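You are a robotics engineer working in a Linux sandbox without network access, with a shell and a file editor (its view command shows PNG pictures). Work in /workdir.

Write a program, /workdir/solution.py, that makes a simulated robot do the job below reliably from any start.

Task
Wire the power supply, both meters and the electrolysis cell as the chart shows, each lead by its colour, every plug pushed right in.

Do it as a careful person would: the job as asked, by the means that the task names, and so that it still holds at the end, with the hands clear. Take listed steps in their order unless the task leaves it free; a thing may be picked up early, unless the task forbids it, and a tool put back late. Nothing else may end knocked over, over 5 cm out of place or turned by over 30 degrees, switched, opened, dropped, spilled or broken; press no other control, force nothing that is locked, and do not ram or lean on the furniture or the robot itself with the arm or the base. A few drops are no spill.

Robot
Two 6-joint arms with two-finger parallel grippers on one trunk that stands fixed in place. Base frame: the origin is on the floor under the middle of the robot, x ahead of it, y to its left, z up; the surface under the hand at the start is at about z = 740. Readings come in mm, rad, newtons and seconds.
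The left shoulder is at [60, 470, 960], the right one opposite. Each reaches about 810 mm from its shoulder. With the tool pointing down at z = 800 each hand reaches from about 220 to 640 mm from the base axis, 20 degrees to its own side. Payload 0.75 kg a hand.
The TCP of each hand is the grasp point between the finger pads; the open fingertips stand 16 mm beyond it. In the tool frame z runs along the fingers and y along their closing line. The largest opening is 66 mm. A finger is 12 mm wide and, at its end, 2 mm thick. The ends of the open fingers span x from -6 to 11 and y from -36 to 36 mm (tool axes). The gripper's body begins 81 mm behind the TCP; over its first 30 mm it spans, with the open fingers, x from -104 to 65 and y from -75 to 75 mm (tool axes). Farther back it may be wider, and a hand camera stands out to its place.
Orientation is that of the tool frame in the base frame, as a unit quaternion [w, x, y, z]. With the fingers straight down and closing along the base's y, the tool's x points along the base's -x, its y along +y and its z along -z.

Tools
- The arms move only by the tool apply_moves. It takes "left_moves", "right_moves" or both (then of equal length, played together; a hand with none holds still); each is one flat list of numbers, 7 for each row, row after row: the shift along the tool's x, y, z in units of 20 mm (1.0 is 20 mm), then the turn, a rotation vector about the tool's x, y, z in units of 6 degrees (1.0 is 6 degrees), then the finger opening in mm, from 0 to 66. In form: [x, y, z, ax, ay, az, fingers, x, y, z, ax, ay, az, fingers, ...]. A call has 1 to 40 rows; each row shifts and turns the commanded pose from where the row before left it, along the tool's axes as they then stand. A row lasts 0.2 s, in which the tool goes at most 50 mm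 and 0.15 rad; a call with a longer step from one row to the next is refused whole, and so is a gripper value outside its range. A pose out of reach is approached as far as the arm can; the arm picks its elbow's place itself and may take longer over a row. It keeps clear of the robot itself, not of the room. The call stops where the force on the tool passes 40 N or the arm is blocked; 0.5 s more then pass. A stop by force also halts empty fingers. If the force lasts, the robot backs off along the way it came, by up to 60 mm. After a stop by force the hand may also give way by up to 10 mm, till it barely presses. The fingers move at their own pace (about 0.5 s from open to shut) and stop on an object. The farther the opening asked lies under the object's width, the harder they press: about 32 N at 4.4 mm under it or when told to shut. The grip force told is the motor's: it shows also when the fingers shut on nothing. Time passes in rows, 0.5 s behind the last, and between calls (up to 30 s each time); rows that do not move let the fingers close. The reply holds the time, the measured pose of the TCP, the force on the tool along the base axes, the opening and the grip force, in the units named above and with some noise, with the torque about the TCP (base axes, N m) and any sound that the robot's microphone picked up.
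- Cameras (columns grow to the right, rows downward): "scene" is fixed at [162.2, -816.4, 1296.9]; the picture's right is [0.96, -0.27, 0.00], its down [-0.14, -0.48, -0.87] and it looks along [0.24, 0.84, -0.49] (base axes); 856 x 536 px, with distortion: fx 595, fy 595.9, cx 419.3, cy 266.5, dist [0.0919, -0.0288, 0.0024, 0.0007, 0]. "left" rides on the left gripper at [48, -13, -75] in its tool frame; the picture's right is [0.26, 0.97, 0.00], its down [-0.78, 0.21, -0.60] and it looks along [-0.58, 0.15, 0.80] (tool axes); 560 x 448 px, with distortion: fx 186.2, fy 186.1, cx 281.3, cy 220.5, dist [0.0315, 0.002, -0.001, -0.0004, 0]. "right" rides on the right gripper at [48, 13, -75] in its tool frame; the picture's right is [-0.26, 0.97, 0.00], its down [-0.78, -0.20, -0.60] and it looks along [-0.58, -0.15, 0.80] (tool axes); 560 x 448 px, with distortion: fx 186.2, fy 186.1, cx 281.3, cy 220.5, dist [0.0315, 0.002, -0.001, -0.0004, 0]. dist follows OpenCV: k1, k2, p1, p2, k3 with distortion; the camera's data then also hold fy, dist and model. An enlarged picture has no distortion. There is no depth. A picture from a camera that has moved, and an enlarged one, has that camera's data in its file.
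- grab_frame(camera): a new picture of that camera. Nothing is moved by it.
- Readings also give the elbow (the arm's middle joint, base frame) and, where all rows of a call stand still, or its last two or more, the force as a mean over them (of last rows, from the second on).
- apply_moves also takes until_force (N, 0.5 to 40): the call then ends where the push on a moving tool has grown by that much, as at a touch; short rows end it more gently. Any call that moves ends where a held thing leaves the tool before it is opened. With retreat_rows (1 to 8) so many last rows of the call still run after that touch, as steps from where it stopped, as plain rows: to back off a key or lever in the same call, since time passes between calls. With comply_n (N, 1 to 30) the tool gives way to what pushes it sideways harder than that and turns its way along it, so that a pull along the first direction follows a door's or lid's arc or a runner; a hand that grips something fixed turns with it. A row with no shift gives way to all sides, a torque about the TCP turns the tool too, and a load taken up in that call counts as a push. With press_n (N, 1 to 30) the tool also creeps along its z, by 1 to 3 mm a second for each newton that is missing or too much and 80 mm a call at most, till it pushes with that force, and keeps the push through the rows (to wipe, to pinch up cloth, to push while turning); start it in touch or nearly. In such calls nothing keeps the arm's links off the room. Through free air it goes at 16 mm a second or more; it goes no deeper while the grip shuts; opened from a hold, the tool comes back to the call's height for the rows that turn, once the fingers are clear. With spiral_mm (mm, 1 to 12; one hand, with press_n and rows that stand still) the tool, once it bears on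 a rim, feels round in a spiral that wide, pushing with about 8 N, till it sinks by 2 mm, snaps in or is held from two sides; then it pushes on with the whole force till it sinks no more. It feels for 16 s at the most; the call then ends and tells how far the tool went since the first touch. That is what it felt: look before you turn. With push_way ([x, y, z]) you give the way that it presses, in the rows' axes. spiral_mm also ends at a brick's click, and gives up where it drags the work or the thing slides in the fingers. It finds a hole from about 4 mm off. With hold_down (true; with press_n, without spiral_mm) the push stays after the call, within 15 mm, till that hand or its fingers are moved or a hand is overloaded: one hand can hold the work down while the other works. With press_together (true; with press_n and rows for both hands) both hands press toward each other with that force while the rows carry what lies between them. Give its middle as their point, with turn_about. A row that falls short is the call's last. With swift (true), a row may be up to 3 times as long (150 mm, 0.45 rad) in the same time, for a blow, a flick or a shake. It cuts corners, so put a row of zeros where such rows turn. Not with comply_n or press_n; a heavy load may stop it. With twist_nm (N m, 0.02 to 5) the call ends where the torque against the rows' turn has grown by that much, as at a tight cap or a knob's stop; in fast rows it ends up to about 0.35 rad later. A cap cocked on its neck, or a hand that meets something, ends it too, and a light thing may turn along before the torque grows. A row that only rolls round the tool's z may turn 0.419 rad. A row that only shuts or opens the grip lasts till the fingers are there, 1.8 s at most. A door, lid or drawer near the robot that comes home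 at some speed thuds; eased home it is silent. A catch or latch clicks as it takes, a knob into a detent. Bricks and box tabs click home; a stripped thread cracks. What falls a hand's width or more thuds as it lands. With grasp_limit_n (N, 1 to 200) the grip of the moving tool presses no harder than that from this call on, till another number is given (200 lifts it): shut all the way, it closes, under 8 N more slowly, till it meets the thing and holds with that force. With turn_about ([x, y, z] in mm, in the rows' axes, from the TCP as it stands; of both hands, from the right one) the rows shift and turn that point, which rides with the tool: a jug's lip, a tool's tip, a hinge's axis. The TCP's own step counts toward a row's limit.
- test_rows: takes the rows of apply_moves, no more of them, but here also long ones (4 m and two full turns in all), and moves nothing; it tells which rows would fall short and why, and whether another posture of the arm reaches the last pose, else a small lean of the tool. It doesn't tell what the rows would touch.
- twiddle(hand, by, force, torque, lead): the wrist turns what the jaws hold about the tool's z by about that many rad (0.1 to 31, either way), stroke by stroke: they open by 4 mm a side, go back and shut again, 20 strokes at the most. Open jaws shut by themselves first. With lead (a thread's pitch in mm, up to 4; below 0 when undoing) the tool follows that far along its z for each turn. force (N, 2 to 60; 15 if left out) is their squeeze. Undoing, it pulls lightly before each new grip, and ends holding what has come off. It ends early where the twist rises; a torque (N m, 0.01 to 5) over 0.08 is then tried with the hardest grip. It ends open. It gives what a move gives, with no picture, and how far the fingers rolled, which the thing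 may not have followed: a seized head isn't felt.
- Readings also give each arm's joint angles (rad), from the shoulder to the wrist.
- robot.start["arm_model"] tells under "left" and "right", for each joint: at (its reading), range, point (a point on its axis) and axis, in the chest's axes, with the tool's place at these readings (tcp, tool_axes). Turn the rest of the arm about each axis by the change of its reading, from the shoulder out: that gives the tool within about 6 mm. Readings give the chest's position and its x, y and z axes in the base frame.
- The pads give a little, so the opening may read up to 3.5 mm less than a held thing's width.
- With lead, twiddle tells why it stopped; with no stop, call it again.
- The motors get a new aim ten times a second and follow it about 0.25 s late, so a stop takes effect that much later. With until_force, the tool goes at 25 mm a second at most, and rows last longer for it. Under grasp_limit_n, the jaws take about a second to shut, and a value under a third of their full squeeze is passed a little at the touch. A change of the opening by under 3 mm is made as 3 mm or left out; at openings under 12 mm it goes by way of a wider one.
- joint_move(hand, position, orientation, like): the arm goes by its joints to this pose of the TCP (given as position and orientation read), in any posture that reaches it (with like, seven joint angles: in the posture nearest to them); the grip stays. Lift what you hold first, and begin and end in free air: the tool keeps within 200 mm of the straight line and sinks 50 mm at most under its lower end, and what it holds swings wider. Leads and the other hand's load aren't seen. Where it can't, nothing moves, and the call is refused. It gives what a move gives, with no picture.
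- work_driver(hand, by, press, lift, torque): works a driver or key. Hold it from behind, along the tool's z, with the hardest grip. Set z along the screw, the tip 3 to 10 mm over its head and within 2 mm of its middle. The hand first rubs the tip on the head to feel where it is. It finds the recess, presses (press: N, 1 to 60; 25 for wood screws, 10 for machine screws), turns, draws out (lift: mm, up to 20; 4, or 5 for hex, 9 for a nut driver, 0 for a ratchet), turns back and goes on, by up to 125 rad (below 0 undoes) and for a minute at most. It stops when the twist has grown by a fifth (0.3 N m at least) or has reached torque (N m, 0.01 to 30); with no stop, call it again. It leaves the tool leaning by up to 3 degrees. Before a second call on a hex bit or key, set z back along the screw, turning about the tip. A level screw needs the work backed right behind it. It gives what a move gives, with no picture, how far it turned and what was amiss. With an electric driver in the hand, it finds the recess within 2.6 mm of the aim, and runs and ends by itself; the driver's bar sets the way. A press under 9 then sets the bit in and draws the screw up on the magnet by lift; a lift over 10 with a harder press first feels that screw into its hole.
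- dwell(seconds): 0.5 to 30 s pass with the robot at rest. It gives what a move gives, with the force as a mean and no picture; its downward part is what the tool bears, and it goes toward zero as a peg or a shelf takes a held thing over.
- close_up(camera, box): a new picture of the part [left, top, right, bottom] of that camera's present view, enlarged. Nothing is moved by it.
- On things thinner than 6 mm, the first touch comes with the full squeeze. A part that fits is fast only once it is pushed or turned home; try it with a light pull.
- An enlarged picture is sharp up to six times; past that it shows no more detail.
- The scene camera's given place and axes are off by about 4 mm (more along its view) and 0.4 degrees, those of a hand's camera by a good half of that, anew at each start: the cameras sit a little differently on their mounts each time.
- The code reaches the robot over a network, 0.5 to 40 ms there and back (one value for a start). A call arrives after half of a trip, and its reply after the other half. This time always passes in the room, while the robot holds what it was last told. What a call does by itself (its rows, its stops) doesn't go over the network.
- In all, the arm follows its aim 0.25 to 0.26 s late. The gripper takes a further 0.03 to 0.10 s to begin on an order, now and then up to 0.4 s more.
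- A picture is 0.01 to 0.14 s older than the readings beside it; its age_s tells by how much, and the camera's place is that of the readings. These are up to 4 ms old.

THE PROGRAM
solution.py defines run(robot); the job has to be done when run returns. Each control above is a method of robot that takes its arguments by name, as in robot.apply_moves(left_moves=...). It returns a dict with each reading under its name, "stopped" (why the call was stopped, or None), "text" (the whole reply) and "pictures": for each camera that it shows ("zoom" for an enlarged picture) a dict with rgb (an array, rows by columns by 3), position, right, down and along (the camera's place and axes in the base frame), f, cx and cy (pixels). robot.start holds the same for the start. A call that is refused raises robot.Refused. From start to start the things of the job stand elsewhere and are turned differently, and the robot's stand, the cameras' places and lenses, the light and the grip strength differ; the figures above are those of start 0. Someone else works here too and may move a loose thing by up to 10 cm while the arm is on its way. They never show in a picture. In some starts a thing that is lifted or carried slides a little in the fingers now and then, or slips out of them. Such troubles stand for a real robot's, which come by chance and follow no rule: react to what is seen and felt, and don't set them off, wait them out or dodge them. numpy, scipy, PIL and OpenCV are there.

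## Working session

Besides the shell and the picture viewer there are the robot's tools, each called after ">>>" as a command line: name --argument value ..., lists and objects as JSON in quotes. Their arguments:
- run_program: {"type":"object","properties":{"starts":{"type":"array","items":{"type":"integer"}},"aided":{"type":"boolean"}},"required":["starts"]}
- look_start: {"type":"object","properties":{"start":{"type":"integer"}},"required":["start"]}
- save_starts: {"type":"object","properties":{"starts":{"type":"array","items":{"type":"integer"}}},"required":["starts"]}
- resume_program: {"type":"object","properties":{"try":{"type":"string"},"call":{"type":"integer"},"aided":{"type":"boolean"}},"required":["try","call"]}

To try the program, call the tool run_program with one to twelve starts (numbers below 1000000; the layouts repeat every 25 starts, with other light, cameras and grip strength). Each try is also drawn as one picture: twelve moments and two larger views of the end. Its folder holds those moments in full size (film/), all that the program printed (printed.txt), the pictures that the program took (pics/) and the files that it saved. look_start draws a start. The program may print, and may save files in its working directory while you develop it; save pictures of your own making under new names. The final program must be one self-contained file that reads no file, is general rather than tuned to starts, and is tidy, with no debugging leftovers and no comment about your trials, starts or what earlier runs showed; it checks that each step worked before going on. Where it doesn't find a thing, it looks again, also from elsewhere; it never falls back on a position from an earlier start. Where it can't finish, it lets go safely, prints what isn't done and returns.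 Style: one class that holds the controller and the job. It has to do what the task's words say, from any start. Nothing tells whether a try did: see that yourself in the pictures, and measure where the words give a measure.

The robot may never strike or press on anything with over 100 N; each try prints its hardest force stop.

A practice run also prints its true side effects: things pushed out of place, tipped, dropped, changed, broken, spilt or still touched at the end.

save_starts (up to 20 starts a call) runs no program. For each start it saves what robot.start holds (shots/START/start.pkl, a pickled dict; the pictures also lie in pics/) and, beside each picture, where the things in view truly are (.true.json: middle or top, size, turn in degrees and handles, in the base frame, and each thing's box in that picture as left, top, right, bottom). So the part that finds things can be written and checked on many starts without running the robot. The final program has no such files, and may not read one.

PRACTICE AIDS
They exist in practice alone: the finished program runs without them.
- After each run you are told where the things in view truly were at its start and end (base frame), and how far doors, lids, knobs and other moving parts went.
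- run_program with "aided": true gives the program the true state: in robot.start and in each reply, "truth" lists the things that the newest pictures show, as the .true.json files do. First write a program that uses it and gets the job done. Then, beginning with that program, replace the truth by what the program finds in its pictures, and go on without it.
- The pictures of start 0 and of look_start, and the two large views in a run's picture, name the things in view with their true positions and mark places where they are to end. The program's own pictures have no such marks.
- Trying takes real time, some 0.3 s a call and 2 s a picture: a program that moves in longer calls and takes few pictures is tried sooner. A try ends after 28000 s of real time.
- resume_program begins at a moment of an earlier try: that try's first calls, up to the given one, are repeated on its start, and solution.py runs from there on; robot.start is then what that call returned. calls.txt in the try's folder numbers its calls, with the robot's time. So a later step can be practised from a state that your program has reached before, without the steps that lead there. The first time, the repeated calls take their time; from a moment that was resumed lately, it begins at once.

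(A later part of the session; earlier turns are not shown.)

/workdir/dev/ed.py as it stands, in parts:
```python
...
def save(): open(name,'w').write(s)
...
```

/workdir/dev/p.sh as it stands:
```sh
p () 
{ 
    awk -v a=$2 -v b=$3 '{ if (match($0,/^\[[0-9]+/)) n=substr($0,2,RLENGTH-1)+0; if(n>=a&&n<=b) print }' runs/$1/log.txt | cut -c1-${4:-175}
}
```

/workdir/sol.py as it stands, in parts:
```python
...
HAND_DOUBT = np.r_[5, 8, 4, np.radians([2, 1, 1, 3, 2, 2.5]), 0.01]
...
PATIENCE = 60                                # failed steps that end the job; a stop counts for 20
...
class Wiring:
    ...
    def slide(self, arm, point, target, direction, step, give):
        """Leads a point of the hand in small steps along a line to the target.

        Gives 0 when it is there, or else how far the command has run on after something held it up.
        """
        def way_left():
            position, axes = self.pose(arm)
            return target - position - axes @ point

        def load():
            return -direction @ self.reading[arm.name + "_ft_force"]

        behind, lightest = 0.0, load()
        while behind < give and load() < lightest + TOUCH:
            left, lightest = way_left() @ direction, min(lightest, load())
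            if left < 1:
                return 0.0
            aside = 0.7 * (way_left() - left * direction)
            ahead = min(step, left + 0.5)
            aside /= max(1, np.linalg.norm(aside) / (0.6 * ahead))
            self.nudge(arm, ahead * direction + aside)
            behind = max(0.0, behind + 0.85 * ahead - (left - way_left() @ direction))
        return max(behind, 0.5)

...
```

>>> run_program --starts '[515,521,517,518]' --aided true

```text
start 515: the program ran to its end; ended at 1039 s after 766 calls; force stops 0; side effects: none; picture: runs/040_start515/film.png
truly, at the start (base frame, mm): red lead middle [294.0, 439.0, 743.0]; red plug middle [402.0, 457.0, 746.0], turned -108.0 degrees; red plug middle [371.0, 362.0, 746.0], turned -108.0 degrees; yellow lead middle [289.0, 217.0, 745.0]; yellow plug middle [390.0, 255.0, 746.0], turned -96.0 degrees; yellow plug middle [379.0, 156.0, 746.0], turned -98.0 degrees; black lead middle [294.0, 121.0, 742.0]; black plug middle [441.0, 316.0, 746.0], turned -89.0 degrees; black plug middle [444.0, -74.0, 746.0], turned -90.0 degrees; green lead middle [329.0, 66.0, 743.0]; green plug middle [443.0, 80.0, 746.0], turned -112.0 degrees; green plug middle [402.0, -22.0, 746.0], turned -112.0 degrees; blue lead middle [351.0, -166.0, 743.0]; blue plug middle [459.0, -152.0, 746.0], turned -110.0 degrees; blue plug middle [425.0, -246.0, 746.0], turned -110.0 degrees; power supply middle [584.0, 407.0, 796.0], turned -87.0 degrees
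truly, at the end (base frame, mm): red lead middle [426.0, 331.0, 764.0]; red plug middle [514.0, 382.0, 775.0], turned -88.0 degrees; red plug middle [525.0, 263.0, 775.0], turned -90.0 degrees; yellow lead middle [430.0, 166.0, 758.0]; yellow plug middle [525.0, 215.0, 775.0], turned -90.0 degrees; yellow plug middle [525.0, 118.0, 775.0], turned -90.0 degrees; black lead middle [378.0, 184.0, 751.0]; black plug middle [512.0, 426.0, 775.0], turned -87.0 degrees; black plug middle [525.0, 26.0, 775.0], turned -90.0 degrees; green lead middle [436.0, -20.0, 757.0]; green plug middle [525.0, 78.0, 775.0], turned -90.0 degrees; green plug middle [525.0, -119.0, 775.0], turned -90.0 degrees; blue lead middle [435.0, -90.0, 758.0]; blue plug middle [525.0, -14.0, 775.0], turned -90.0 degrees; blue plug middle [525.0, -167.0, 775.0], turned -90.0 degrees; power supply middle [584.0, 407.0, 796.0], turned -87.0 degrees
A step failed: something is in the fingers' way at the green plug.
A step failed: something is in the fingers' way at the green plug.

start 521: the program ran to its end; ended at 929 s after 693 calls; force stops 0; side effects: none; picture: runs/040_start521/film.png
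truly, at the start (base frame, mm): red lead middle [357.0, 427.0, 743.0]; red plug middle [443.0, 493.0, 746.0], turned -80.0 degrees; red plug middle [460.0, 395.0, 746.0], turned -80.0 degrees; yellow lead middle [271.0, 127.0, 745.0]; yellow plug middle [346.0, 202.0, 746.0], turned -73.0 degrees; yellow plug middle [380.0, 112.0, 746.0], turned -73.0 degrees; black lead middle [286.0, 145.0, 742.0]; black plug middle [442.0, 335.0, 746.0], turned -92.0 degrees; black plug middle [431.0, -55.0, 746.0], turned -92.0 degrees; green lead middle [382.0, 142.0, 743.0]; green plug middle [481.0, 198.0, 746.0], turned -89.0 degrees; green plug middle [483.0, 88.0, 746.0], turned -89.0 degrees; blue lead middle [299.0, -110.0, 743.0]; blue plug middle [407.0, -105.0, 746.0], turned -115.0 degrees; blue plug middle [365.0, -196.0, 746.0], turned -115.0 degrees; power supply middle [587.0, 419.0, 796.0], turned -89.0 degrees
truly, at the end (base frame, mm): red lead middle [430.0, 342.0, 765.0]; red plug middle [517.0, 395.0, 775.0], turned -89.0 degrees; red plug middle [525.0, 262.0, 775.0], turned -90.0 degrees; yellow lead middle [441.0, 133.0, 766.0]; yellow plug middle [525.0, 213.0, 775.0], turned -90.0 degrees; yellow plug middle [525.0, 113.0, 775.0], turned -90.0 degrees; black lead middle [375.0, 198.0, 750.0]; black plug middle [516.0, 439.0, 775.0], turned -89.0 degrees; black plug middle [525.0, 21.0, 775.0], turned -90.0 degrees; green lead middle [436.0, -12.0, 762.0]; green plug middle [525.0, 73.0, 775.0], turned -90.0 degrees; green plug middle [525.0, -119.0, 775.0], turned -90.0 degrees; blue lead middle [433.0, -92.0, 761.0]; blue plug middle [525.0, -19.0, 775.0], turned -90.0 degrees; blue plug middle [525.0, -167.0, 775.0], turned -90.0 degrees; power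 supply middle [587.0, 419.0, 796.0], turned -89.0 degrees

start 517: the program ran to its end; ended at 1509 s after 1071 calls; force stops 0; side effects: none; picture: runs/040_start517/film.png
truly, at the start (base frame, mm): red lead middle [365.0, 502.0, 743.0]; red plug middle [473.0, 515.0, 746.0], turned -111.0 degrees; red plug middle [438.0, 421.0, 746.0], turned -111.0 degrees; yellow lead middle [340.0, 268.0, 743.0]; yellow plug middle [448.0, 253.0, 746.0], turned -125.0 degrees; yellow plug middle [390.0, 172.0, 746.0], turned -126.0 degrees; black lead middle [318.0, 145.0, 742.0]; black plug middle [468.0, 339.0, 746.0], turned -91.0 degrees; black plug middle [464.0, -52.0, 746.0], turned -91.0 degrees; green lead middle [360.0, 154.0, 743.0]; green plug middle [462.0, 206.0, 746.0], turned -92.0 degrees; green plug middle [459.0, 96.0, 746.0], turned -92.0 degrees; blue lead middle [374.0, -159.0, 743.0]; blue plug middle [467.0, -104.0, 746.0], turned -87.0 degrees; blue plug middle [473.0, -204.0, 746.0], turned -87.0 degrees; electrolysis cell middle [579.0, 57.0, 814.0], turned -87.0 degrees
truly, at the end (base frame, mm): red lead middle [428.0, 332.0, 759.0]; red plug middle [517.0, 396.0, 775.0], turned -88.0 degrees; red plug middle [525.0, 274.0, 775.0], turned -90.0 degrees; yellow lead middle [431.0, 172.0, 760.0]; yellow plug middle [525.0, 226.0, 775.0], turned -90.0 degrees; yellow plug middle [525.0, 126.0, 775.0], turned -90.0 degrees; black lead middle [404.0, 175.0, 750.0]; black plug middle [516.0, 440.0, 775.0], turned -88.0 degrees; black plug middle [525.0, 34.0, 775.0], turned -90.0 degrees; green lead middle [436.0, -15.0, 760.0]; green plug middle [525.0, 86.0, 775.0], turned -90.0 degrees; green plug middle [525.0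, -118.0, 775.0], turned -90.0 degrees; blue lead middle [435.0, -84.0, 760.0]; blue plug middle [525.0, -6.0, 775.0], turned -90.0 degrees; blue plug middle [525.0, -166.0, 775.0], turned -90.0 degrees; power supply middle [588.0, 420.0, 796.0], turned -88.0 degrees
A step failed: something is in the fingers' way at the green plug.
A step failed: the black plug didn't find its socket.
A step failed: something is in the fingers' way at the green plug.
A step failed: the red plug can't be taken as planned.

start 518: the program ran to its end; ended at 883 s after 693 calls; force stops 0; side effects: none; picture: runs/040_start518/film.png
truly, at the start (base frame, mm): red lead middle [292.0, 220.0, 744.0]; red plug middle [353.0, 304.0, 746.0], turned -64.0 degrees; red plug middle [402.0, 228.0, 746.0], turned -62.0 degrees; yellow lead middle [340.0, 115.0, 743.0]; yellow plug middle [446.0, 138.0, 746.0], turned -105.0 degrees; yellow plug middle [420.0, 42.0, 746.0], turned -105.0 degrees; black lead middle [275.0, -23.0, 742.0]; black plug middle [410.0, 170.0, 746.0], turned -93.0 degrees; black plug middle [432.0, -216.0, 746.0], turned -89.0 degrees; green lead middle [364.0, -113.0, 743.0]; green plug middle [467.0, -62.0, 746.0], turned -92.0 degrees; green plug middle [463.0, -172.0, 746.0], turned -92.0 degrees; blue lead middle [386.0, -335.0, 743.0]; blue plug middle [488.0, -297.0, 746.0], turned -97.0 degrees; blue plug middle [475.0, -397.0, 746.0], turned -97.0 degrees; electrolysis cell middle [589.0, -94.0, 814.0], turned -86.0 degrees
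truly, at the end (base frame, mm): red lead middle [426.0, 182.0, 764.0]; red plug middle [525.0, 122.0, 775.0], turned -90.0 degrees; red plug middle [513.0, 247.0, 775.0], turned 89.0 degrees; yellow lead middle [430.0, 23.0, 759.0]; yellow plug middle [525.0, 74.0, 775.0], turned -90.0 degrees; yellow plug middle [525.0, -26.0, 775.0], turned -90.0 degrees; black lead middle [392.0, 77.0, 751.0]; black plug middle [514.0, 292.0, 775.0], turned -91.0 degrees; black plug middle [525.0, -118.0, 775.0], turned -90.0 degrees; green lead middle [437.0, -167.0, 757.0]; green plug middle [525.0, -66.0, 775.0], turned -90.0 degrees; green plug middle [525.0, -269.0, 775.0], turned -90.0 degrees; blue lead middle [435.0, -237.0, 758.0]; blue plug middle [525.0, -158.0, 775.0], turned -90.0 degrees; blue plug middle [525.0, -317.0, 775.0], turned -90.0 degrees; voltmeter middle [596.0, -293.0, 801.0], turned -90.0 degrees
A step failed: the blue plug can't be taken as planned.
```

```bash
cd /workdir; cp sol.py solution.py; grep -n -B3 "fingers' way" runs/040_*/log.txt | cut -c1-170; cat > dev/t62.py <<'E'
import sys,pickle,numpy as np
d,a,b=sys.argv[1],int(sys.argv[2]),int(sys.argv[3]); L=pickle.load(open(f'/workdir/runs/{d}/log.pkl','rb'))
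for n in range(a,b+1):
    k,arg,o=L[n]
    if k!='apply_moves': print(n,k); continue
    s='left' if 'left_moves' in arg else 'right'; r=np.array(arg[s+'_moves']).reshape(-1,7)
    print(n,s[0],len(r),(r[:,:3].sum(0)*20).round(1),r[-1,6].round(0),o[s+'_position'],'F',o[s+'_ft_force'],'T',o[s+'_wrist_torque'],np.round(o[s+'_joint angles'],3),o['stopped'] or '')
E
```

```text
runs/040_start515/log.txt-335-[495 663s] search green calls 2 [408.7 -33.6 746. ] h-37.8 p-0.1 true [407.0, -37.0, 746.0] h-38 p0
runs/040_start515/log.txt-336-[497 668s] sight_sockets [('vol', 0, 1.0), ('vol', 1, 1.0)] moved [-0.7  0.1 -0. ] hand [ 1.1 -0.7 -1.1] now [ 537.6 -139.8    0.2] true [ 5
runs/040_start515/log.txt-337-[499 672s] sight_loose green [411.6 -33.8 744.8] h-38.1 p0.2 true [407.0, -37.0, 746.0] h-38 p0 
runs/040_start515/log.txt:338:[510] TROUBLE something is in the fingers' way at the green plug
runs/040_start515/log.txt-339-[512 692s] search green calls 2 [409.9 -34.  746. ] h-38.0 p-0.1 true [407.0, -37.0, 746.0] h-38 p0
runs/040_start515/log.txt-340-[512 692s] plan_relay ('voltmeter', 0) TANGLED right (25, 0, 0, np.int64(7)) from [409.9 -34.  746. ] h-38.0 p-0.1 to [427.5 -64.  746. ] h0
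runs/040_start515/log.txt-341-[514 700s] sight_loose green [411.4 -33.6 744.6] h-38.2 p0.2 true [407.0, -37.0, 746.0] h-38 p0 
runs/040_start515/log.txt:342:[526] TROUBLE something is in the fingers' way at the green plug
--
runs/040_start517/log.txt-111-[221 356s] search green calls 4 [360.2  24.1 746. ] h-35.9 p-0.0 true [359.0, 18.0, 746.0] h-36 p0 | [459.5 209.8 745.9] h10.2 p-0.1 true [4
runs/040_start517/log.txt-112-[224 366s] sight_sockets [('vol', 0, 1.0), ('vol', 1, 1.0)] moved [-0.4  0.2 -0. ] hand [ 0.8 -0.5 -0.2] now [ 530.  -123.1   -6.4] true [ 5
runs/040_start517/log.txt-113-[226 370s] sight_loose green [362.1  21.  743.7] h-35.1 p0.1 true [359.0, 18.0, 746.0] h-36 p0 
runs/040_start517/log.txt:114:[237] TROUBLE something is in the fingers' way at the green plug
--
runs/040_start517/log.txt-489-[764 1106s] sight_loose green [427.5 127.3 748. ] h68.8 p-0.1 true [424.0, 126.0, 746.0] h69 p0 OVERLAIN
runs/040_start517/log.txt-490-[764 1106s] plan_relay ('cell', 1) TANGLED left (25, 0, 0, np.int64(0)) from [427.5 127.3 748. ] h68.8 p-0.1 to [426.6  97.3 746. ] h0.0 p0.
runs/040_start517/log.txt-491-[766 1110s] sight_loose green [427.8 127.  748. ] h68.8 p-0.1 true [424.0, 126.0, 746.0] h69 p0 OVERLAIN
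runs/040_start517/log.txt:492:[775] TROUBLE something is in the fingers' way at the green plug
```

```bash
cd /workdir; python3 dev/t62.py 040_start515 498 510 | cut -c1-190; python3 dev/t62.py 040_start515 514 545 | cut -c1-190; python3 dev/t62.py 040_start517 225 237 | cut -c1-190;  python3 dev/t62.py 040_start517 766 775 | cut -c1-190
```

```text
498 r 13 [135.   92.7  21.5] 24.0 [387.8, -29.3, 796.5] F [-3.9, -5.9, 1.2] T [-0.13, 0.06, -0.03] [ 1.082  0.965  0.     0.96  -0.438  1.342  1.878] 
499 close_up
500 r 12 [-11.7   9.    8.2] 4.0 [401.6, -32.0, 779.1] F [5.0, 10.3, -3.3] T [-0.09, 0.07, -0.08] [ 1.058  1.012  0.     0.927 -0.443  1.318  1.873] 
501 r 3 [0. 0. 0.] 18.0 [401.6, -32.0, 779.1] F [1.2, 2.9, -0.7] T [-0.15, 0.01, -0.01] [ 1.058  1.012  0.     0.927 -0.442  1.318  1.873] 
502 r 1 [ 1.4 -1.2  2.6] 18.0 [400.9, -33.2, 775.8] F [4.6, 9.2, -3.6] T [-0.04, 0.09, -0.09] [ 1.058  1.012  0.     0.939 -0.445  1.307  1.876] 
503 r 1 [ 6.  -4.4 13.9] 18.0 [399.6, -36.2, 765.0] F [4.9, 7.6, -1.3] T [-0.12, 0.1, -0.07] [ 1.058  1.012  0.     0.979 -0.45   1.267  1.897] 
504 r 1 [ 1.   3.7 -0.4] 18.0 [402.4, -31.5, 772.1] F [-2.9, -5.3, 0.3] T [0.14, -0.01, 0.04] [ 1.058  1.012  0.     0.953 -0.45   1.278  1.894] 
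505 r 6 [ -9.1   2.6 -20.4] 18.0 [401.8, -34.4, 781.8] F [0.7, 1.7, -3.9] T [0.09, -0.13, 0.09] [ 1.056  1.002  0.     0.942 -0.445  1.316  1.88 ] 
506 r 3 [0. 0. 0.] 30.0 [401.9, -34.2, 782.3] F [2.4, 6.2, -3.6] T [-0.06, -0.08, -0.02] [ 1.056  1.     0.     0.942 -0.443  1.316  1.88 ] 
507 r 1 [ 9.  -4.2 12.6] 30.0 [400.0, -32.5, 776.3] F [3.9, 5.8, -0.9] T [-0.12, 0.06, -0.07] [ 1.059  1.     0.     0.963 -0.443  1.285  1.901] 
508 r 1 [ 1.3 -2.8  5.1] 30.0 [398.1, -35.5, 769.3] F [4.4, 7.0, -2.2] T [-0.15, 0.09, -0.05] [ 1.059  0.998  0.     0.988 -0.445  1.264  1.909] 
509 r 1 [0.6 4.3 0.7] 30.0 [400.9, -30.7, 775.6] F [-2.7, -7.3, 0.6] T [0.15, 0.01, 0.05] [ 1.059  1.     0.     0.965 -0.447  1.271  1.904] 
510 r 6 [-4.6 -2.8 -2. ] 30.0 [402.1, -32.9, 780.9] F [-5.4, -8.5, 1.6] T [0.1, -0.08, 0.06] [ 1.056  1.005  0.     0.934 -0.442  1.318  1.871] 
514 close_up
515 r 13 [-10.7   7.4   7. ] 4.0 [406.6, -36.4, 778.5] F [5.6, 10.6, -3.0] T [-0.09, 0.11, -0.09] [ 1.045  1.007  0.     0.937 -0.44   1.307  1.869] 
516 r 3 [0. 0. 0.] 18.0 [406.5, -36.5, 778.5] F [1.6, 3.5, 0.2] T [-0.14, 0.0, -0.02] [ 1.045  1.007  0.     0.939 -0.44   1.307  1.869] 
517 r 1 [ 6.  -5.1 14.5] 18.0 [404.5, -40.1, 766.1] F [4.2, 7.5, -3.1] T [-0.12, 0.15, -0.04] [ 1.045  1.007  0.     0.984 -0.447  1.26   1.885] 
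518 r 1 [1.3 3.7 0.8] 18.0 [406.8, -36.7, 770.8] F [-1.9, -4.6, -0.5] T [0.15, -0.08, 0.04] [ 1.045  1.007  0.     0.967 -0.447  1.267  1.885] 
519 r 1 [ 2.  -3.   4.3] 18.0 [406.8, -37.1, 768.6] F [2.3, 4.9, 0.2] T [-0.12, 0.1, -0.05] [ 1.045  1.007  0.     0.976 -0.449  1.257  1.892] 
520 r 1 [ 3.9 -0.9  1.5] 18.0 [405.7, -36.2, 767.8] F [2.3, 2.7, 0.8] T [-0.1, 0.12, -0.08] [ 1.047  1.007  0.     0.979 -0.45   1.251  1.899] 
521 r 7 [-13.7   5.8 -25. ] 18.0 [405.2, -37.1, 780.1] F [0.4, 1.8, -3.2] T [0.09, -0.06, 0.07] [ 1.047  0.998  0.     0.951 -0.443  1.306  1.871] 
522 r 3 [0. 0. 0.] 30.0 [405.3, -37.0, 781.2] F [2.1, 4.7, -4.4] T [-0.07, -0.04, 0.01] [ 1.047  0.997  0.     0.951 -0.442  1.306  1.871] 
523 r 1 [ 5.9 -6.2 16.4] 30.0 [403.9, -41.4, 768.2] F [5.0, 8.5, -3.0] T [-0.09, 0.11, -0.07] [ 1.044  0.995  0.     1.002 -0.445  1.253  1.89 ] 
524 r 1 [1.3 3.7 0.9] 30.0 [406.2, -37.3, 773.5] F [-2.9, -4.7, -1.6] T [0.12, -0.04, 0.02] [ 1.044  0.995  0.     0.983 -0.445  1.258  1.89 ] 
525 r 1 [ 1.9 -2.5  4.3] 30.0 [406.2, -37.0, 771.6] F [-0.2, -1.5, 0.9] T [0.1, 0.04, -0.01] [ 1.044  0.995  0.     0.988 -0.445  1.25   1.894] 
526 r 6 [-0.9 -1.  -5.3] 30.0 [406.2, -38.3, 779.0] F [-5.6, -7.9, 1.2] T [0.09, -0.12, 0.08] [ 1.045  1.005  0.     0.944 -0.443  1.312  1.871] 
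527 r 14 [ -26.1  -24.6 -202. ] 30.0 [347.6, -39.5, 969.2] F [1.0, 0.5, -0.9] T [0.04, -0.1, 0.03] [ 1.068  0.501  0.     1.176 -0.23   1.361  1.114] 
528 close_up
529 r 13 [ 32.3  29.8 180.7] 24.0 [384.5, -24.3, 792.7] F [-3.8, -6.1, 1.7] T [-0.08, 0.11, -0.09] [ 1.091  0.988  0.     0.929 -0.433  1.358  1.89 ] 
530 close_up
531 r 12 [-12.1   8.2   5. ] 4.0 [397.6, -28.6, 780.0] F [5.4, 10.8, -3.5] T [-0.06, 0.1, -0.07] [ 1.066  1.016  0.     0.918 -0.438  1.328  1.88 ] 
532 r 3 [0. 0. 0.] 18.0 [397.6, -28.5, 780.1] F [-0.6, -1.8, -0.7] T [-0.01, -0.06, 0.03] [ 1.066  1.016  0.     0.918 -0.438  1.328  1.88 ] 
533 r 1 [ 4.  -1.6  1.4] 18.0 [396.4, -29.2, 777.8] F [6.0, 8.8, -2.7] T [-0.07, 0.13, -0.07] [ 1.068  1.016  0.     0.927 -0.44   1.321  1.89 ] 
534 r 1 [ 6.1 -4.7 14.2] 18.0 [393.6, -32.8, 765.7] F [4.3, 7.5, -2.1] T [-0.05, 0.09, -0.06] [ 1.07   1.014  0.     0.972 -0.445  1.279  1.913] 
535 r 1 [1.2 3.5 1. ] 18.0 [395.3, -29.2, 769.5] F [-2.6, -5.2, -0.1] T [0.12, -0.04, 0.06] [ 1.07   1.014  0.     0.958 -0.447  1.281  1.911] 
536 r 1 [ 1.4 -2.   4.3] 18.0 [395.4, -29.0, 769.6] F [-1.2, -2.2, 0.9] T [-0.09, 0.11, -0.09] [ 1.07   1.014  0.     0.956 -0.447  1.279  1.911] 
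537 r 7 [ -9.3   1.5 -15.6] 18.0 [394.5, -30.7, 777.1] F [-0.9, -1.4, -2.6] T [0.07, -0.1, 0.07] [ 1.07   1.014  0.     0.932 -0.436  1.326  1.88 ] 
538 r 3 [0. 0. 0.] 30.0 [394.8, -30.2, 779.4] F [-1.1, -1.0, -0.8] T [0.11, -0.12, 0.1] [ 1.068  1.014  0.     0.923 -0.436  1.333  1.88 ] 
539 r 1 [ 3.5 -1.1  8.5] 30.0 [396.6, -28.5, 779.2] F [-1.5, 0.7, 1.2] T [-0.13, 0.02, -0.03] [ 1.066  1.014  0.     0.923 -0.436  1.323  1.885] 
540 r 1 [ 1.7 -2.7  4.2] 30.0 [395.1, -30.3, 774.1] F [2.9, 3.8, -0.1] T [-0.1, 0.07, -0.04] [ 1.066  1.014  0.     0.941 -0.436  1.307  1.895] 
541 r 1 [1.  2.3 1.1] 30.0 [396.6, -28.4, 775.7] F [-3.4, -7.1, 1.7] T [0.15, -0.05, 0.01] [ 1.066  1.014  0.     0.934 -0.436  1.307  1.895] 
542 r 1 [ 1.7 -2.8  4.3] 30.0 [395.2, -30.7, 770.4] F [1.4, 2.8, 0.3] T [-0.11, 0.1, -0.08] [ 1.066  1.014  0.     0.953 -0.44   1.292  1.904] 
543 r 1 [1.2 2.4 1. ] 30.0 [395.8, -29.8, 769.4] F [-3.2, -7.4, 1.5] T [0.18, 0.0, 0.02] [ 1.066  1.019  0.     0.946 -0.44   1.292  1.904] 
544 r 1 [ 1.5 -0.   2.6] 30.0 [395.6, -30.2, 766.2] F [-4.1, -6.0, 2.7] T [-0.1, 0.11, -0.04] [ 1.066  1.028  0.     0.941 -0.44   1.293  1.904] 
545 r 1 [1.6 0.3 2.6] 30.0 [396.2, -29.3, 762.2] F [-4.5, -7.6, 2.0] T [-0.04, 0.06, -0.04] [ 1.066  1.04   0.     0.93  -0.44   1.293  1.904] 
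225 r 12 [174.9  97.5  11.9] 24.0 [340.1, 29.3, 791.2] F [-0.2, 0.0, 1.6] T [-0.14, 0.04, 0.0] [ 1.152  1.068  0.     0.735 -0.271  1.415  1.848] 
226 close_up
227 r 12 [-15.2   5.3   2.1] 4.0 [351.8, 24.8, 778.0] F [6.1, 12.0, -2.8] T [-0.1, 0.06, -0.08] [ 1.131  1.087  0.     0.742 -0.278  1.381  1.827] 
228 r 3 [0. 0. 0.] 18.0 [352.2, 24.6, 778.3] F [5.6, 11.3, -2.9] T [-0.13, 0.0, -0.02] [ 1.131  1.087  0.     0.742 -0.278  1.381  1.826] 
229 r 1 [ 0.3 -1.3  3. ] 18.0 [351.5, 23.1, 775.5] F [6.0, 12.7, -2.6] T [-0.13, 0.06, -0.01] [ 1.131  1.084  0.     0.759 -0.278  1.368  1.826] 
230 r 1 [ 3.5 -4.9 16.9] 18.0 [348.7, 18.3, 760.4] F [5.5, 11.7, -3.6] T [-0.03, 0.04, -0.04] [ 1.131  1.079  0.     0.822 -0.278  1.311  1.841] 
231 r 1 [ 0.5  6.5 -1.6] 18.0 [352.8, 24.9, 772.9] F [-4.3, -8.1, 1.7] T [0.07, -0.03, 0.0] [ 1.129  1.079  0.     0.777 -0.278  1.335  1.836] 
232 r 6 [ -3.5   3.2 -27.6] 18.0 [353.4, 26.2, 786.3] F [0.1, 0.3, -2.9] T [0.11, -0.08, -0.02] [ 1.129  1.073  0.     0.742 -0.276  1.382  1.824] 
233 r 3 [0. 0. 0.] 30.0 [352.7, 27.0, 787.4] F [5.1, 10.1, -2.3] T [-0.14, -0.02, -0.05] [ 1.129  1.072  0.     0.742 -0.271  1.381  1.824] 
234 r 1 [ 0.4 -6.1  7.6] 30.0 [350.3, 23.1, 780.5] F [5.7, 13.4, -2.7] T [-0.08, 0.03, -0.03] [ 1.129  1.051  0.     0.803 -0.271  1.337  1.831] 
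235 r 1 [ 1.2 -4.5 17.4] 30.0 [349.9, 18.7, 766.2] F [4.5, 11.4, -3.0] T [-0.08, 0.1, -0.03] [ 1.126  1.049  0.     0.859 -0.272  1.281  1.843] 
236 r 1 [ 0.7  6.4 -1.8] 30.0 [353.9, 25.0, 778.6] F [-3.7, -9.2, 0.8] T [0.14, 0.02, 0.0] [ 1.126  1.049  0.     0.815 -0.274  1.306  1.84 ] 
237 r 5 [ 2.6 -2.4 -3.9] 30.0 [351.8, 23.6, 782.4] F [-2.7, -7.3, 0.5] T [0.06, -0.03, 0.0] [ 1.131  1.066  0.     0.768 -0.279  1.367  1.829] 
766 close_up
767 l 13 [-2.4  0.4 28.1] 4.0 [421.7, 118.7, 773.8] F [5.5, -8.3, -3.3] T [0.08, 0.12, 0.1] [ 0.915  0.974  0.     1.035 -0.37   1.438  2.253] 
768 l 3 [0. 0. 0.] 18.0 [421.8, 118.6, 774.1] F [-1.5, 2.7, 0.3] T [-0.09, -0.08, -0.05] [ 0.915  0.974  0.     1.035 -0.37   1.438  2.251] 
769 l 1 [ 3.2  2.4 12.5] 18.0 [420.2, 121.9, 765.0] F [4.3, -6.2, -2.5] T [0.09, 0.08, 0.05] [ 0.913  0.972  0.     1.072 -0.377  1.4    2.265] 
770 l 1 [ 2.7 -4.2 -0.3] 18.0 [424.0, 117.9, 769.5] F [-4.0, 3.9, 1.4] T [-0.17, -0.1, -0.02] [ 0.913  0.972  0.     1.049 -0.377  1.405  2.264] 
771 l 7 [ -7.6   0.  -19.5] 18.0 [423.7, 118.4, 779.7] F [3.4, -4.4, -4.3] T [-0.14, -0.12, -0.08] [ 0.913  0.963  0.     1.035 -0.375  1.44   2.253] 
772 l 3 [0. 0. 0.] 30.0 [423.8, 118.3, 780.0] F [-2.3, 2.4, 0.3] T [-0.09, -0.06, -0.04] [ 0.913  0.963  0.     1.033 -0.375  1.442  2.251] 
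773 l 1 [ 2.8  6.2 15.1] 30.0 [418.0, 125.2, 767.2] F [6.0, -7.9, -4.2] T [0.1, 0.05, 0.08] [ 0.913  0.956  0.     1.094 -0.375  1.395  2.269] 
774 l 1 [ 2.8 -4.1 -0.4] 30.0 [421.5, 120.5, 772.9] F [-1.5, 2.7, -0.8] T [-0.15, -0.09, -0.07] [ 0.913  0.956  0.     1.072 -0.375  1.403  2.269] 
775 l 6 [-3.9 -0.2 -7.9] 30.0 [422.1, 120.1, 779.1] F [-0.6, 2.1, -1.7] T [-0.08, -0.07, -0.07] [ 0.913  0.956  0.     1.051 -0.374  1.433  2.255] 
```

```bash
cd /workdir; python3 - <<'E'
import sys; sys.path.insert(0,'dev'); import ed
ed.load('sol.py')
ed.rep('''            behind = max(0.0, behind + 0.85 * ahead - (left - way_left() @ direction))
''','''            gained = left - way_left() @ direction
            if gained > -0.7:                # going back comes of a joint's slack, not of a touch
                behind = max(0.0, behind + 0.85 * ahead - gained)
''')
ed.save()
E
n=$(grep "didn't find" runs/040_start517/log.txt | sed 's/\[\([0-9]*\)\].*/\1/'); echo $n; . dev/p.sh; p 040_start517 $((n-175)) $n 175 | grep -v "sight_sockets \[" | awk 'NR<48 || !/play/' | cut -c1-175
```

```text
601
[427 666s] sight_plugged green ('voltmeter', 0) depth 15.7 true [525.0, -117.0, 775.0] h0 p1
[430 673s] search green calls 3 [423.5 144.4 746.1] h68.6 p-0.1 true [424.0, 140.0, 746.0] h69 p0
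[436 687s] search black calls 6 [464.6 339.9 746. ] h-2.6 p-0.0 true [468.0, 339.0, 746.0] h-1 p0 | [439.6   8.2 746. ] h51.2 p0.0 true [438.0, 3.0, 747.0] h55 p-5
[441 702s] sight_loose black [438.4   5.9 741.8] h53.9 p0.2 true [438.0, 3.0, 747.0] h55 p-5 
[452 717s] set_grip {'grasp_limit_n': 15} pad [439.   -1.4 750.3] F [2.8, 1.2, 4.0] w 10.9 12.8
[453 718s] set_grip {'grasp_limit_n': 200} pad [438.8  -1.6 750.3] F [3.0, 1.9, 5.1] w 10.5 21.7
[455 720s] sight_held [418.4 -26.9 775.3] h53.3 p2.3 true [424.0, -26.0, 774.0] h55 p-4 change [ 5.   1.8 -3.2] [ 0.4 -2.2  0.7] pad [ 3.3  1.4 14. ]
[455 720s] take right black (30, 0, 0, 0) width 10.5 grip 21.7 
[457 727s] play tip [-26.7   3.2   1.5] h-0.4 F [-5.1, -7.5, 2.5] w 10.5 true [489.0, 37.0, 773.0] h1 p-6 true [535.  61.] -1
[459 730s] play tip [-13.8   0.2   0.6] h-0.8 F [-5.9, -7.5, 0.6] w 10.5 true [502.0, 34.0, 772.0] h0 p-6 true [535.  61.] -1
[460 730s] sight_held [499.   38.4 778.5] h-0.5 p0.6 true [502.0, 34.0, 772.0] h0 p-6 change [-4.5 -1.  -1.5] [-0.2 -0.5 -0.4] pad [ 3.3  1.5 14. ]
[461 732s] play tip [-15.    0.1   1.5] h-0.5 F [-4.9, -7.6, 1.5] w 10.5 true [497.0, 36.0, 770.0] h-1 p-7 true [535.  61.] -1
[462 732s] sight_held [498.2  41.6 771.2] h0.9 p-2.5 true [497.0, 36.0, 770.0] h-1 p-7 change [-0.6 -0.7  6.5] [-0.3  2.8 -0.5] pad [ 3.3  1.5 14. ]
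[463 736s] play tip [-14.5  -1.1   0.2] h-0.8 F [-2.6, -3.8, 2.3] w 10.5 true [494.0, 34.0, 774.0] h-1 p-4 true [535.  61.] -1
[464 736s] sight_held [496.1  39.6 777.9] h-0.1 p8.8 true [494.0, 34.0, 774.0] h-1 p-4 change [-2.1  1.1 -1.5] [-1.9 -8.1 -3.1] pad [ 3.3  1.5 14. ]
[466 736s] play tip [-11.8  -0.6   4.8] h-0.1 F [-5.8, -7.1, 2.2] w 10.5 true [496.0, 34.0, 772.0] h-1 p-4 true [535.  61.] -1
[467 737s] play tip [-9.6  0.1  4.3] h0.1 F [-5.7, -7.9, 1.8] w 10.5 true [498.0, 34.0, 771.0] h-1 p-4 true [535.  61.] -1
[468 738s] play tip [-7.3  0.5  1.9] h0.1 F [-5.2, -7.8, 2.2] w 10.5 true [501.0, 35.0, 769.0] h-1 p-4 true [535.  61.] -1
[469 739s] play tip [-4.8  0.   1.2] h0.1 F [-5.8, -8.0, 1.8] w 10.5 true [503.0, 34.0, 768.0] h-1 p-4 true [535.  61.] -1
[471 740s] play tip [-3.6 -0.5  1.3] h0.1 F [-5.2, -7.6, 1.8] w 10.5 true [505.0, 34.0, 769.0] h-1 p-4 true [535.  61.] -1
[472 740s] play tip [-1.5  0.6  1.9] h0.1 F [-5.1, -6.5, 1.7] w 10.5 true [507.0, 35.0, 769.0] h-1 p-4 true [535.  61.] -1
[473 741s] play tip [-0.  -0.8  1.3] h0.1 F [-4.9, -7.0, 2.2] w 10.5 true [508.0, 34.0, 768.0] h-1 p-4 true [535.  61.] -1
[474 742s] play tip [0.1 1.1 0.6] h0.4 F [-7.5, -8.3, 1.9] w 10.5 true [508.0, 35.0, 768.0] h-1 p-4 true [535.  61.] -1
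[475 743s] play tip [ 0.3  1.8 -0.1] h0.5 F [-8.0, -8.8, 3.2] w 10.5 true [508.0, 36.0, 767.0] h-1 p-5 true [535.  61.] -1
[476 743s] play tip [ 0.   2.6 -0.9] h0.7 F [-7.6, -8.3, 1.3] w 10.5 true [508.0, 37.0, 766.0] h-1 p-5 true [535.  61.] -1
[478 745s] play tip [ 1.5  2.7 -0.6] h-0.5 F [-7.1, -4.2, 2.0] w 10.5 true [509.0, 38.0, 770.0] h-5 p-13 true [535.  61.] -1
[479 747s] play tip [ 1.8  2.9 -0.7] h-0.9 F [-11.0, -4.9, 1.3] w 10.5 true [509.0, 38.0, 770.0] h-6 p-13 true [535.  61.] -1
[480 748s] play tip [ 1.3  3.5 -0.9] h-1.0 F [0.9, 0.8, -0.8] w 10.5 true [509.0, 38.0, 770.0] h-6 p-13 true [535.  61.] -1
[480 748s] push light('cell', 2) calls 3 snapped False
[481 748s] learn_from_rim depth 1.3 nearer 0.032
[482 750s] play tip [-11.7  -0.2  -4.3] h-0.7 F [8.0, 9.4, -3.2] w 10.5 true [497.0, 35.0, 766.0] h-6 p-14 true [535.  61.] -1
[483 752s] play tip [-26.4   3.1  -0.7] h-0.7 F [-5.7, -7.2, 1.8] w 10.5 true [482.0, 38.0, 769.0] h-6 p-14 true [535.  61.] -1
[485 754s] play tip [-15.1   1.4  -0.1] h-0.5 F [-5.3, -7.5, 1.4] w 10.5 true [493.0, 36.0, 770.0] h-6 p-14 true [535.  61.] -1
[486 754s] sight_held [495.1  42.2 772.7] h0.3 p-1.4 true [493.0, 36.0, 770.0] h-6 p-14 change [ 0.3 -0.2  2.4] [-0.1  1.3 -0.4] pad [ 3.3  1.5 14. ]
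[487 757s] play tip [-15.5   0.1   0.8] h-0.9 F [-5.9, -7.4, 1.5] w 10.5 true [492.0, 34.0, 773.0] h-6 p-13 true [535.  61.] -1
[488 757s] sight_held [492.1  39.8 775.2] h-0.8 p-8.5 true [492.0, 34.0, 773.0] h-6 p-13 change [ 1.9 -0.9 -0.3] [1.7 7.8 2.3] pad [ 3.3  1.5 14. ]
[489 760s] play tip [-14.3  -1.5   0.4] h-0.7 F [-5.5, -6.8, 1.8] w 10.5 true [495.0, 33.0, 773.0] h-2 p-4 true [535.  61.] -1
[490 760s] sight_held [496.3  39.2 777.9] h-0.2 p8.3 true [495.0, 33.0, 773.0] h-2 p-4 change [-2.1  1.4 -1.3] [-1.9 -7.6 -2.7] pad [ 3.3  1.5 14. ]
[492 761s] play tip [-12.2  -0.4   5.4] h-0.0 F [-4.9, -6.9, 1.1] w 10.5 true [496.0, 34.0, 772.0] h-2 p-4 true [535.  61.] -1
[493 762s] play tip [-10.   -0.9   3.9] h-0.2 F [-4.4, -7.2, 1.7] w 10.5 true [499.0, 33.0, 771.0] h-2 p-4 true [535.  61.] -1
[494 762s] play tip [-7.7  0.3  2.9] h-0.0 F [-5.4, -7.6, 2.4] w 10.5 true [501.0, 34.0, 770.0] h-2 p-4 true [535.  61.] -1
[495 763s] play tip [-5.1 -1.1  1.5] h-0.2 F [-3.8, -6.9, 2.2] w 10.5 true [504.0, 33.0, 768.0] h-2 p-4 true [535.  61.] -1
[497 764s] play tip [-3.1  0.3  1.3] h-0.1 F [-4.7, -7.6, 1.7] w 10.5 true [506.0, 34.0, 768.0] h-2 p-4 true [535.  61.] -1
[498 765s] play tip [-0.8 -0.1  1. ] h-0.1 F [-5.9, -7.7, 2.3] w 10.5 true [508.0, 34.0, 768.0] h-2 p-4 true [535.  61.] -1
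[499 766s] play tip [-0.7  1.4 -0.3] h-0.1 F [-6.5, -8.3, 2.0] w 10.5 true [508.0, 35.0, 766.0] h-2 p-4 true [535.  61.] -1
[500 766s] play tip [-0.7  1.6 -0.3] h0.2 F [-5.2, -6.4, 1.6] w 10.5 true [508.0, 35.0, 766.0] h-2 p-4 true [535.  61.] -1
[501 767s] play tip [-0.7  2.1 -0.4] h0.3 F [-6.7, -9.2, 2.4] w 10.5 true [508.0, 36.0, 766.0] h-2 p-5 true [535.  61.] -1
[505 771s] push light('cell', 2) calls 3 snapped False
[506 771s] learn_from_rim depth 1.5 nearer 0.046
[511 778s] sight_held [494.1  40.1 774.7] h-0.8 p-1.5 true [493.0, 35.0, 771.0] h-7 p-15 change [ 0.4 -0.4  1.7] [0.3 1.1 0.5] pad [ 3.3  1.5 14. ]
[513 781s] sight_held [492.   39.4 775. ] h-0.4 p-10.0 true [493.0, 34.0, 772.0] h-6 p-14 change [ 2.1 -0.7 -0.2] [1.9 9.2 2.5] pad [ 3.3  1.5 14. ]
[515 784s] sight_held [492.8  41.2 780.6] h-1.0 p11.2 true [495.0, 36.0, 773.0] h-2 p-4 change [-2.1  1.2 -3.6] [ -2.1 -10.6  -2.8] pad [ 3.3  1.5 14. ]
[530 796s] push light('cell', 2) calls 4 snapped False
[531 796s] learn_from_rim depth -0.4 nearer 0.042
[536 803s] sight_held [492.9  40.4 774.4] h-2.0 p-1.3 true [494.0, 36.0, 767.0] h-6 p-17 change [ 0.4 -0.7 -0.6] [0.8 0.7 1.7] pad [ 3.3  1.5 14. ]
[538 806s] sight_held [492.7  37.6 773.5] h0.5 p-8.7 true [495.0, 33.0, 768.0] h-5 p-15 change [ 2.5 -0.5  0.8] [1.1 8.5 1.6] pad [ 3.3  1.5 14. ]
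[540 808s] sight_held [495.7  40.8 775.5] h0.4 p-0.6 true [498.0, 36.0, 771.0] h-2 p-7 change [-0.1  0.5  0.6] [-0.3  0.8 -0.5] pad [ 3.3  1.5 14. ]
[554 819s] push light('cell', 2) calls 3 snapped False
[555 819s] learn_from_rim depth -3.7 nearer 0.010
[560 826s] sight_held [492.7  39.6 779.1] h-0.1 p1.5 true [494.0, 34.0, 773.0] h-2 p-6 change [ 0.3  0.9 -3.1] [-0.4 -1.3 -0.6] pad [ 3.3  1.5 14. ]
[562 829s] sight_held [491.6  40.3 779.6] h-0.4 p2.0 true [496.0, 35.0, 771.0] h-3 p-8 change [ 0.6  0.8 -3.7] [-0.5 -1.9 -0.7] pad [ 3.3  1.5 14. ]
[564 831s] sight_held [496.3  40.5 774.1] h0.4 p-0.2 true [499.0, 35.0, 766.0] h-4 p-10 change [-0.1 -0.   1.3] [-0.3  0.6 -0.6] pad [ 3.3  1.5 14. ]
[577 841s] push light('cell', 2) calls 3 snapped False
[578 841s] learn_from_rim depth -4.0 nearer -0.026
[583 848s] sight_held [493.   40.7 775.4] h0.2 p0.6 true [492.0, 35.0, 770.0] h-5 p-9 change [0.4 0.2 0.2] [-0.6 -0.4 -0.9] pad [ 3.3  1.5 14. ]
[599 860s] push light('cell', 2) calls 3 snapped False
[600 860s] learn_from_rim depth 0.0 nearer -0.025
[601] TROUBLE the black plug didn't find its socket
```

```bash
cd /workdir; cp sol.py solution.py; cp sol.py dev/sol_041.py; awk 'length>100' sol.py; python3 -c "import solution"
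rm -rf runs/031_* runs/039_*
```

```text
(no output)
```

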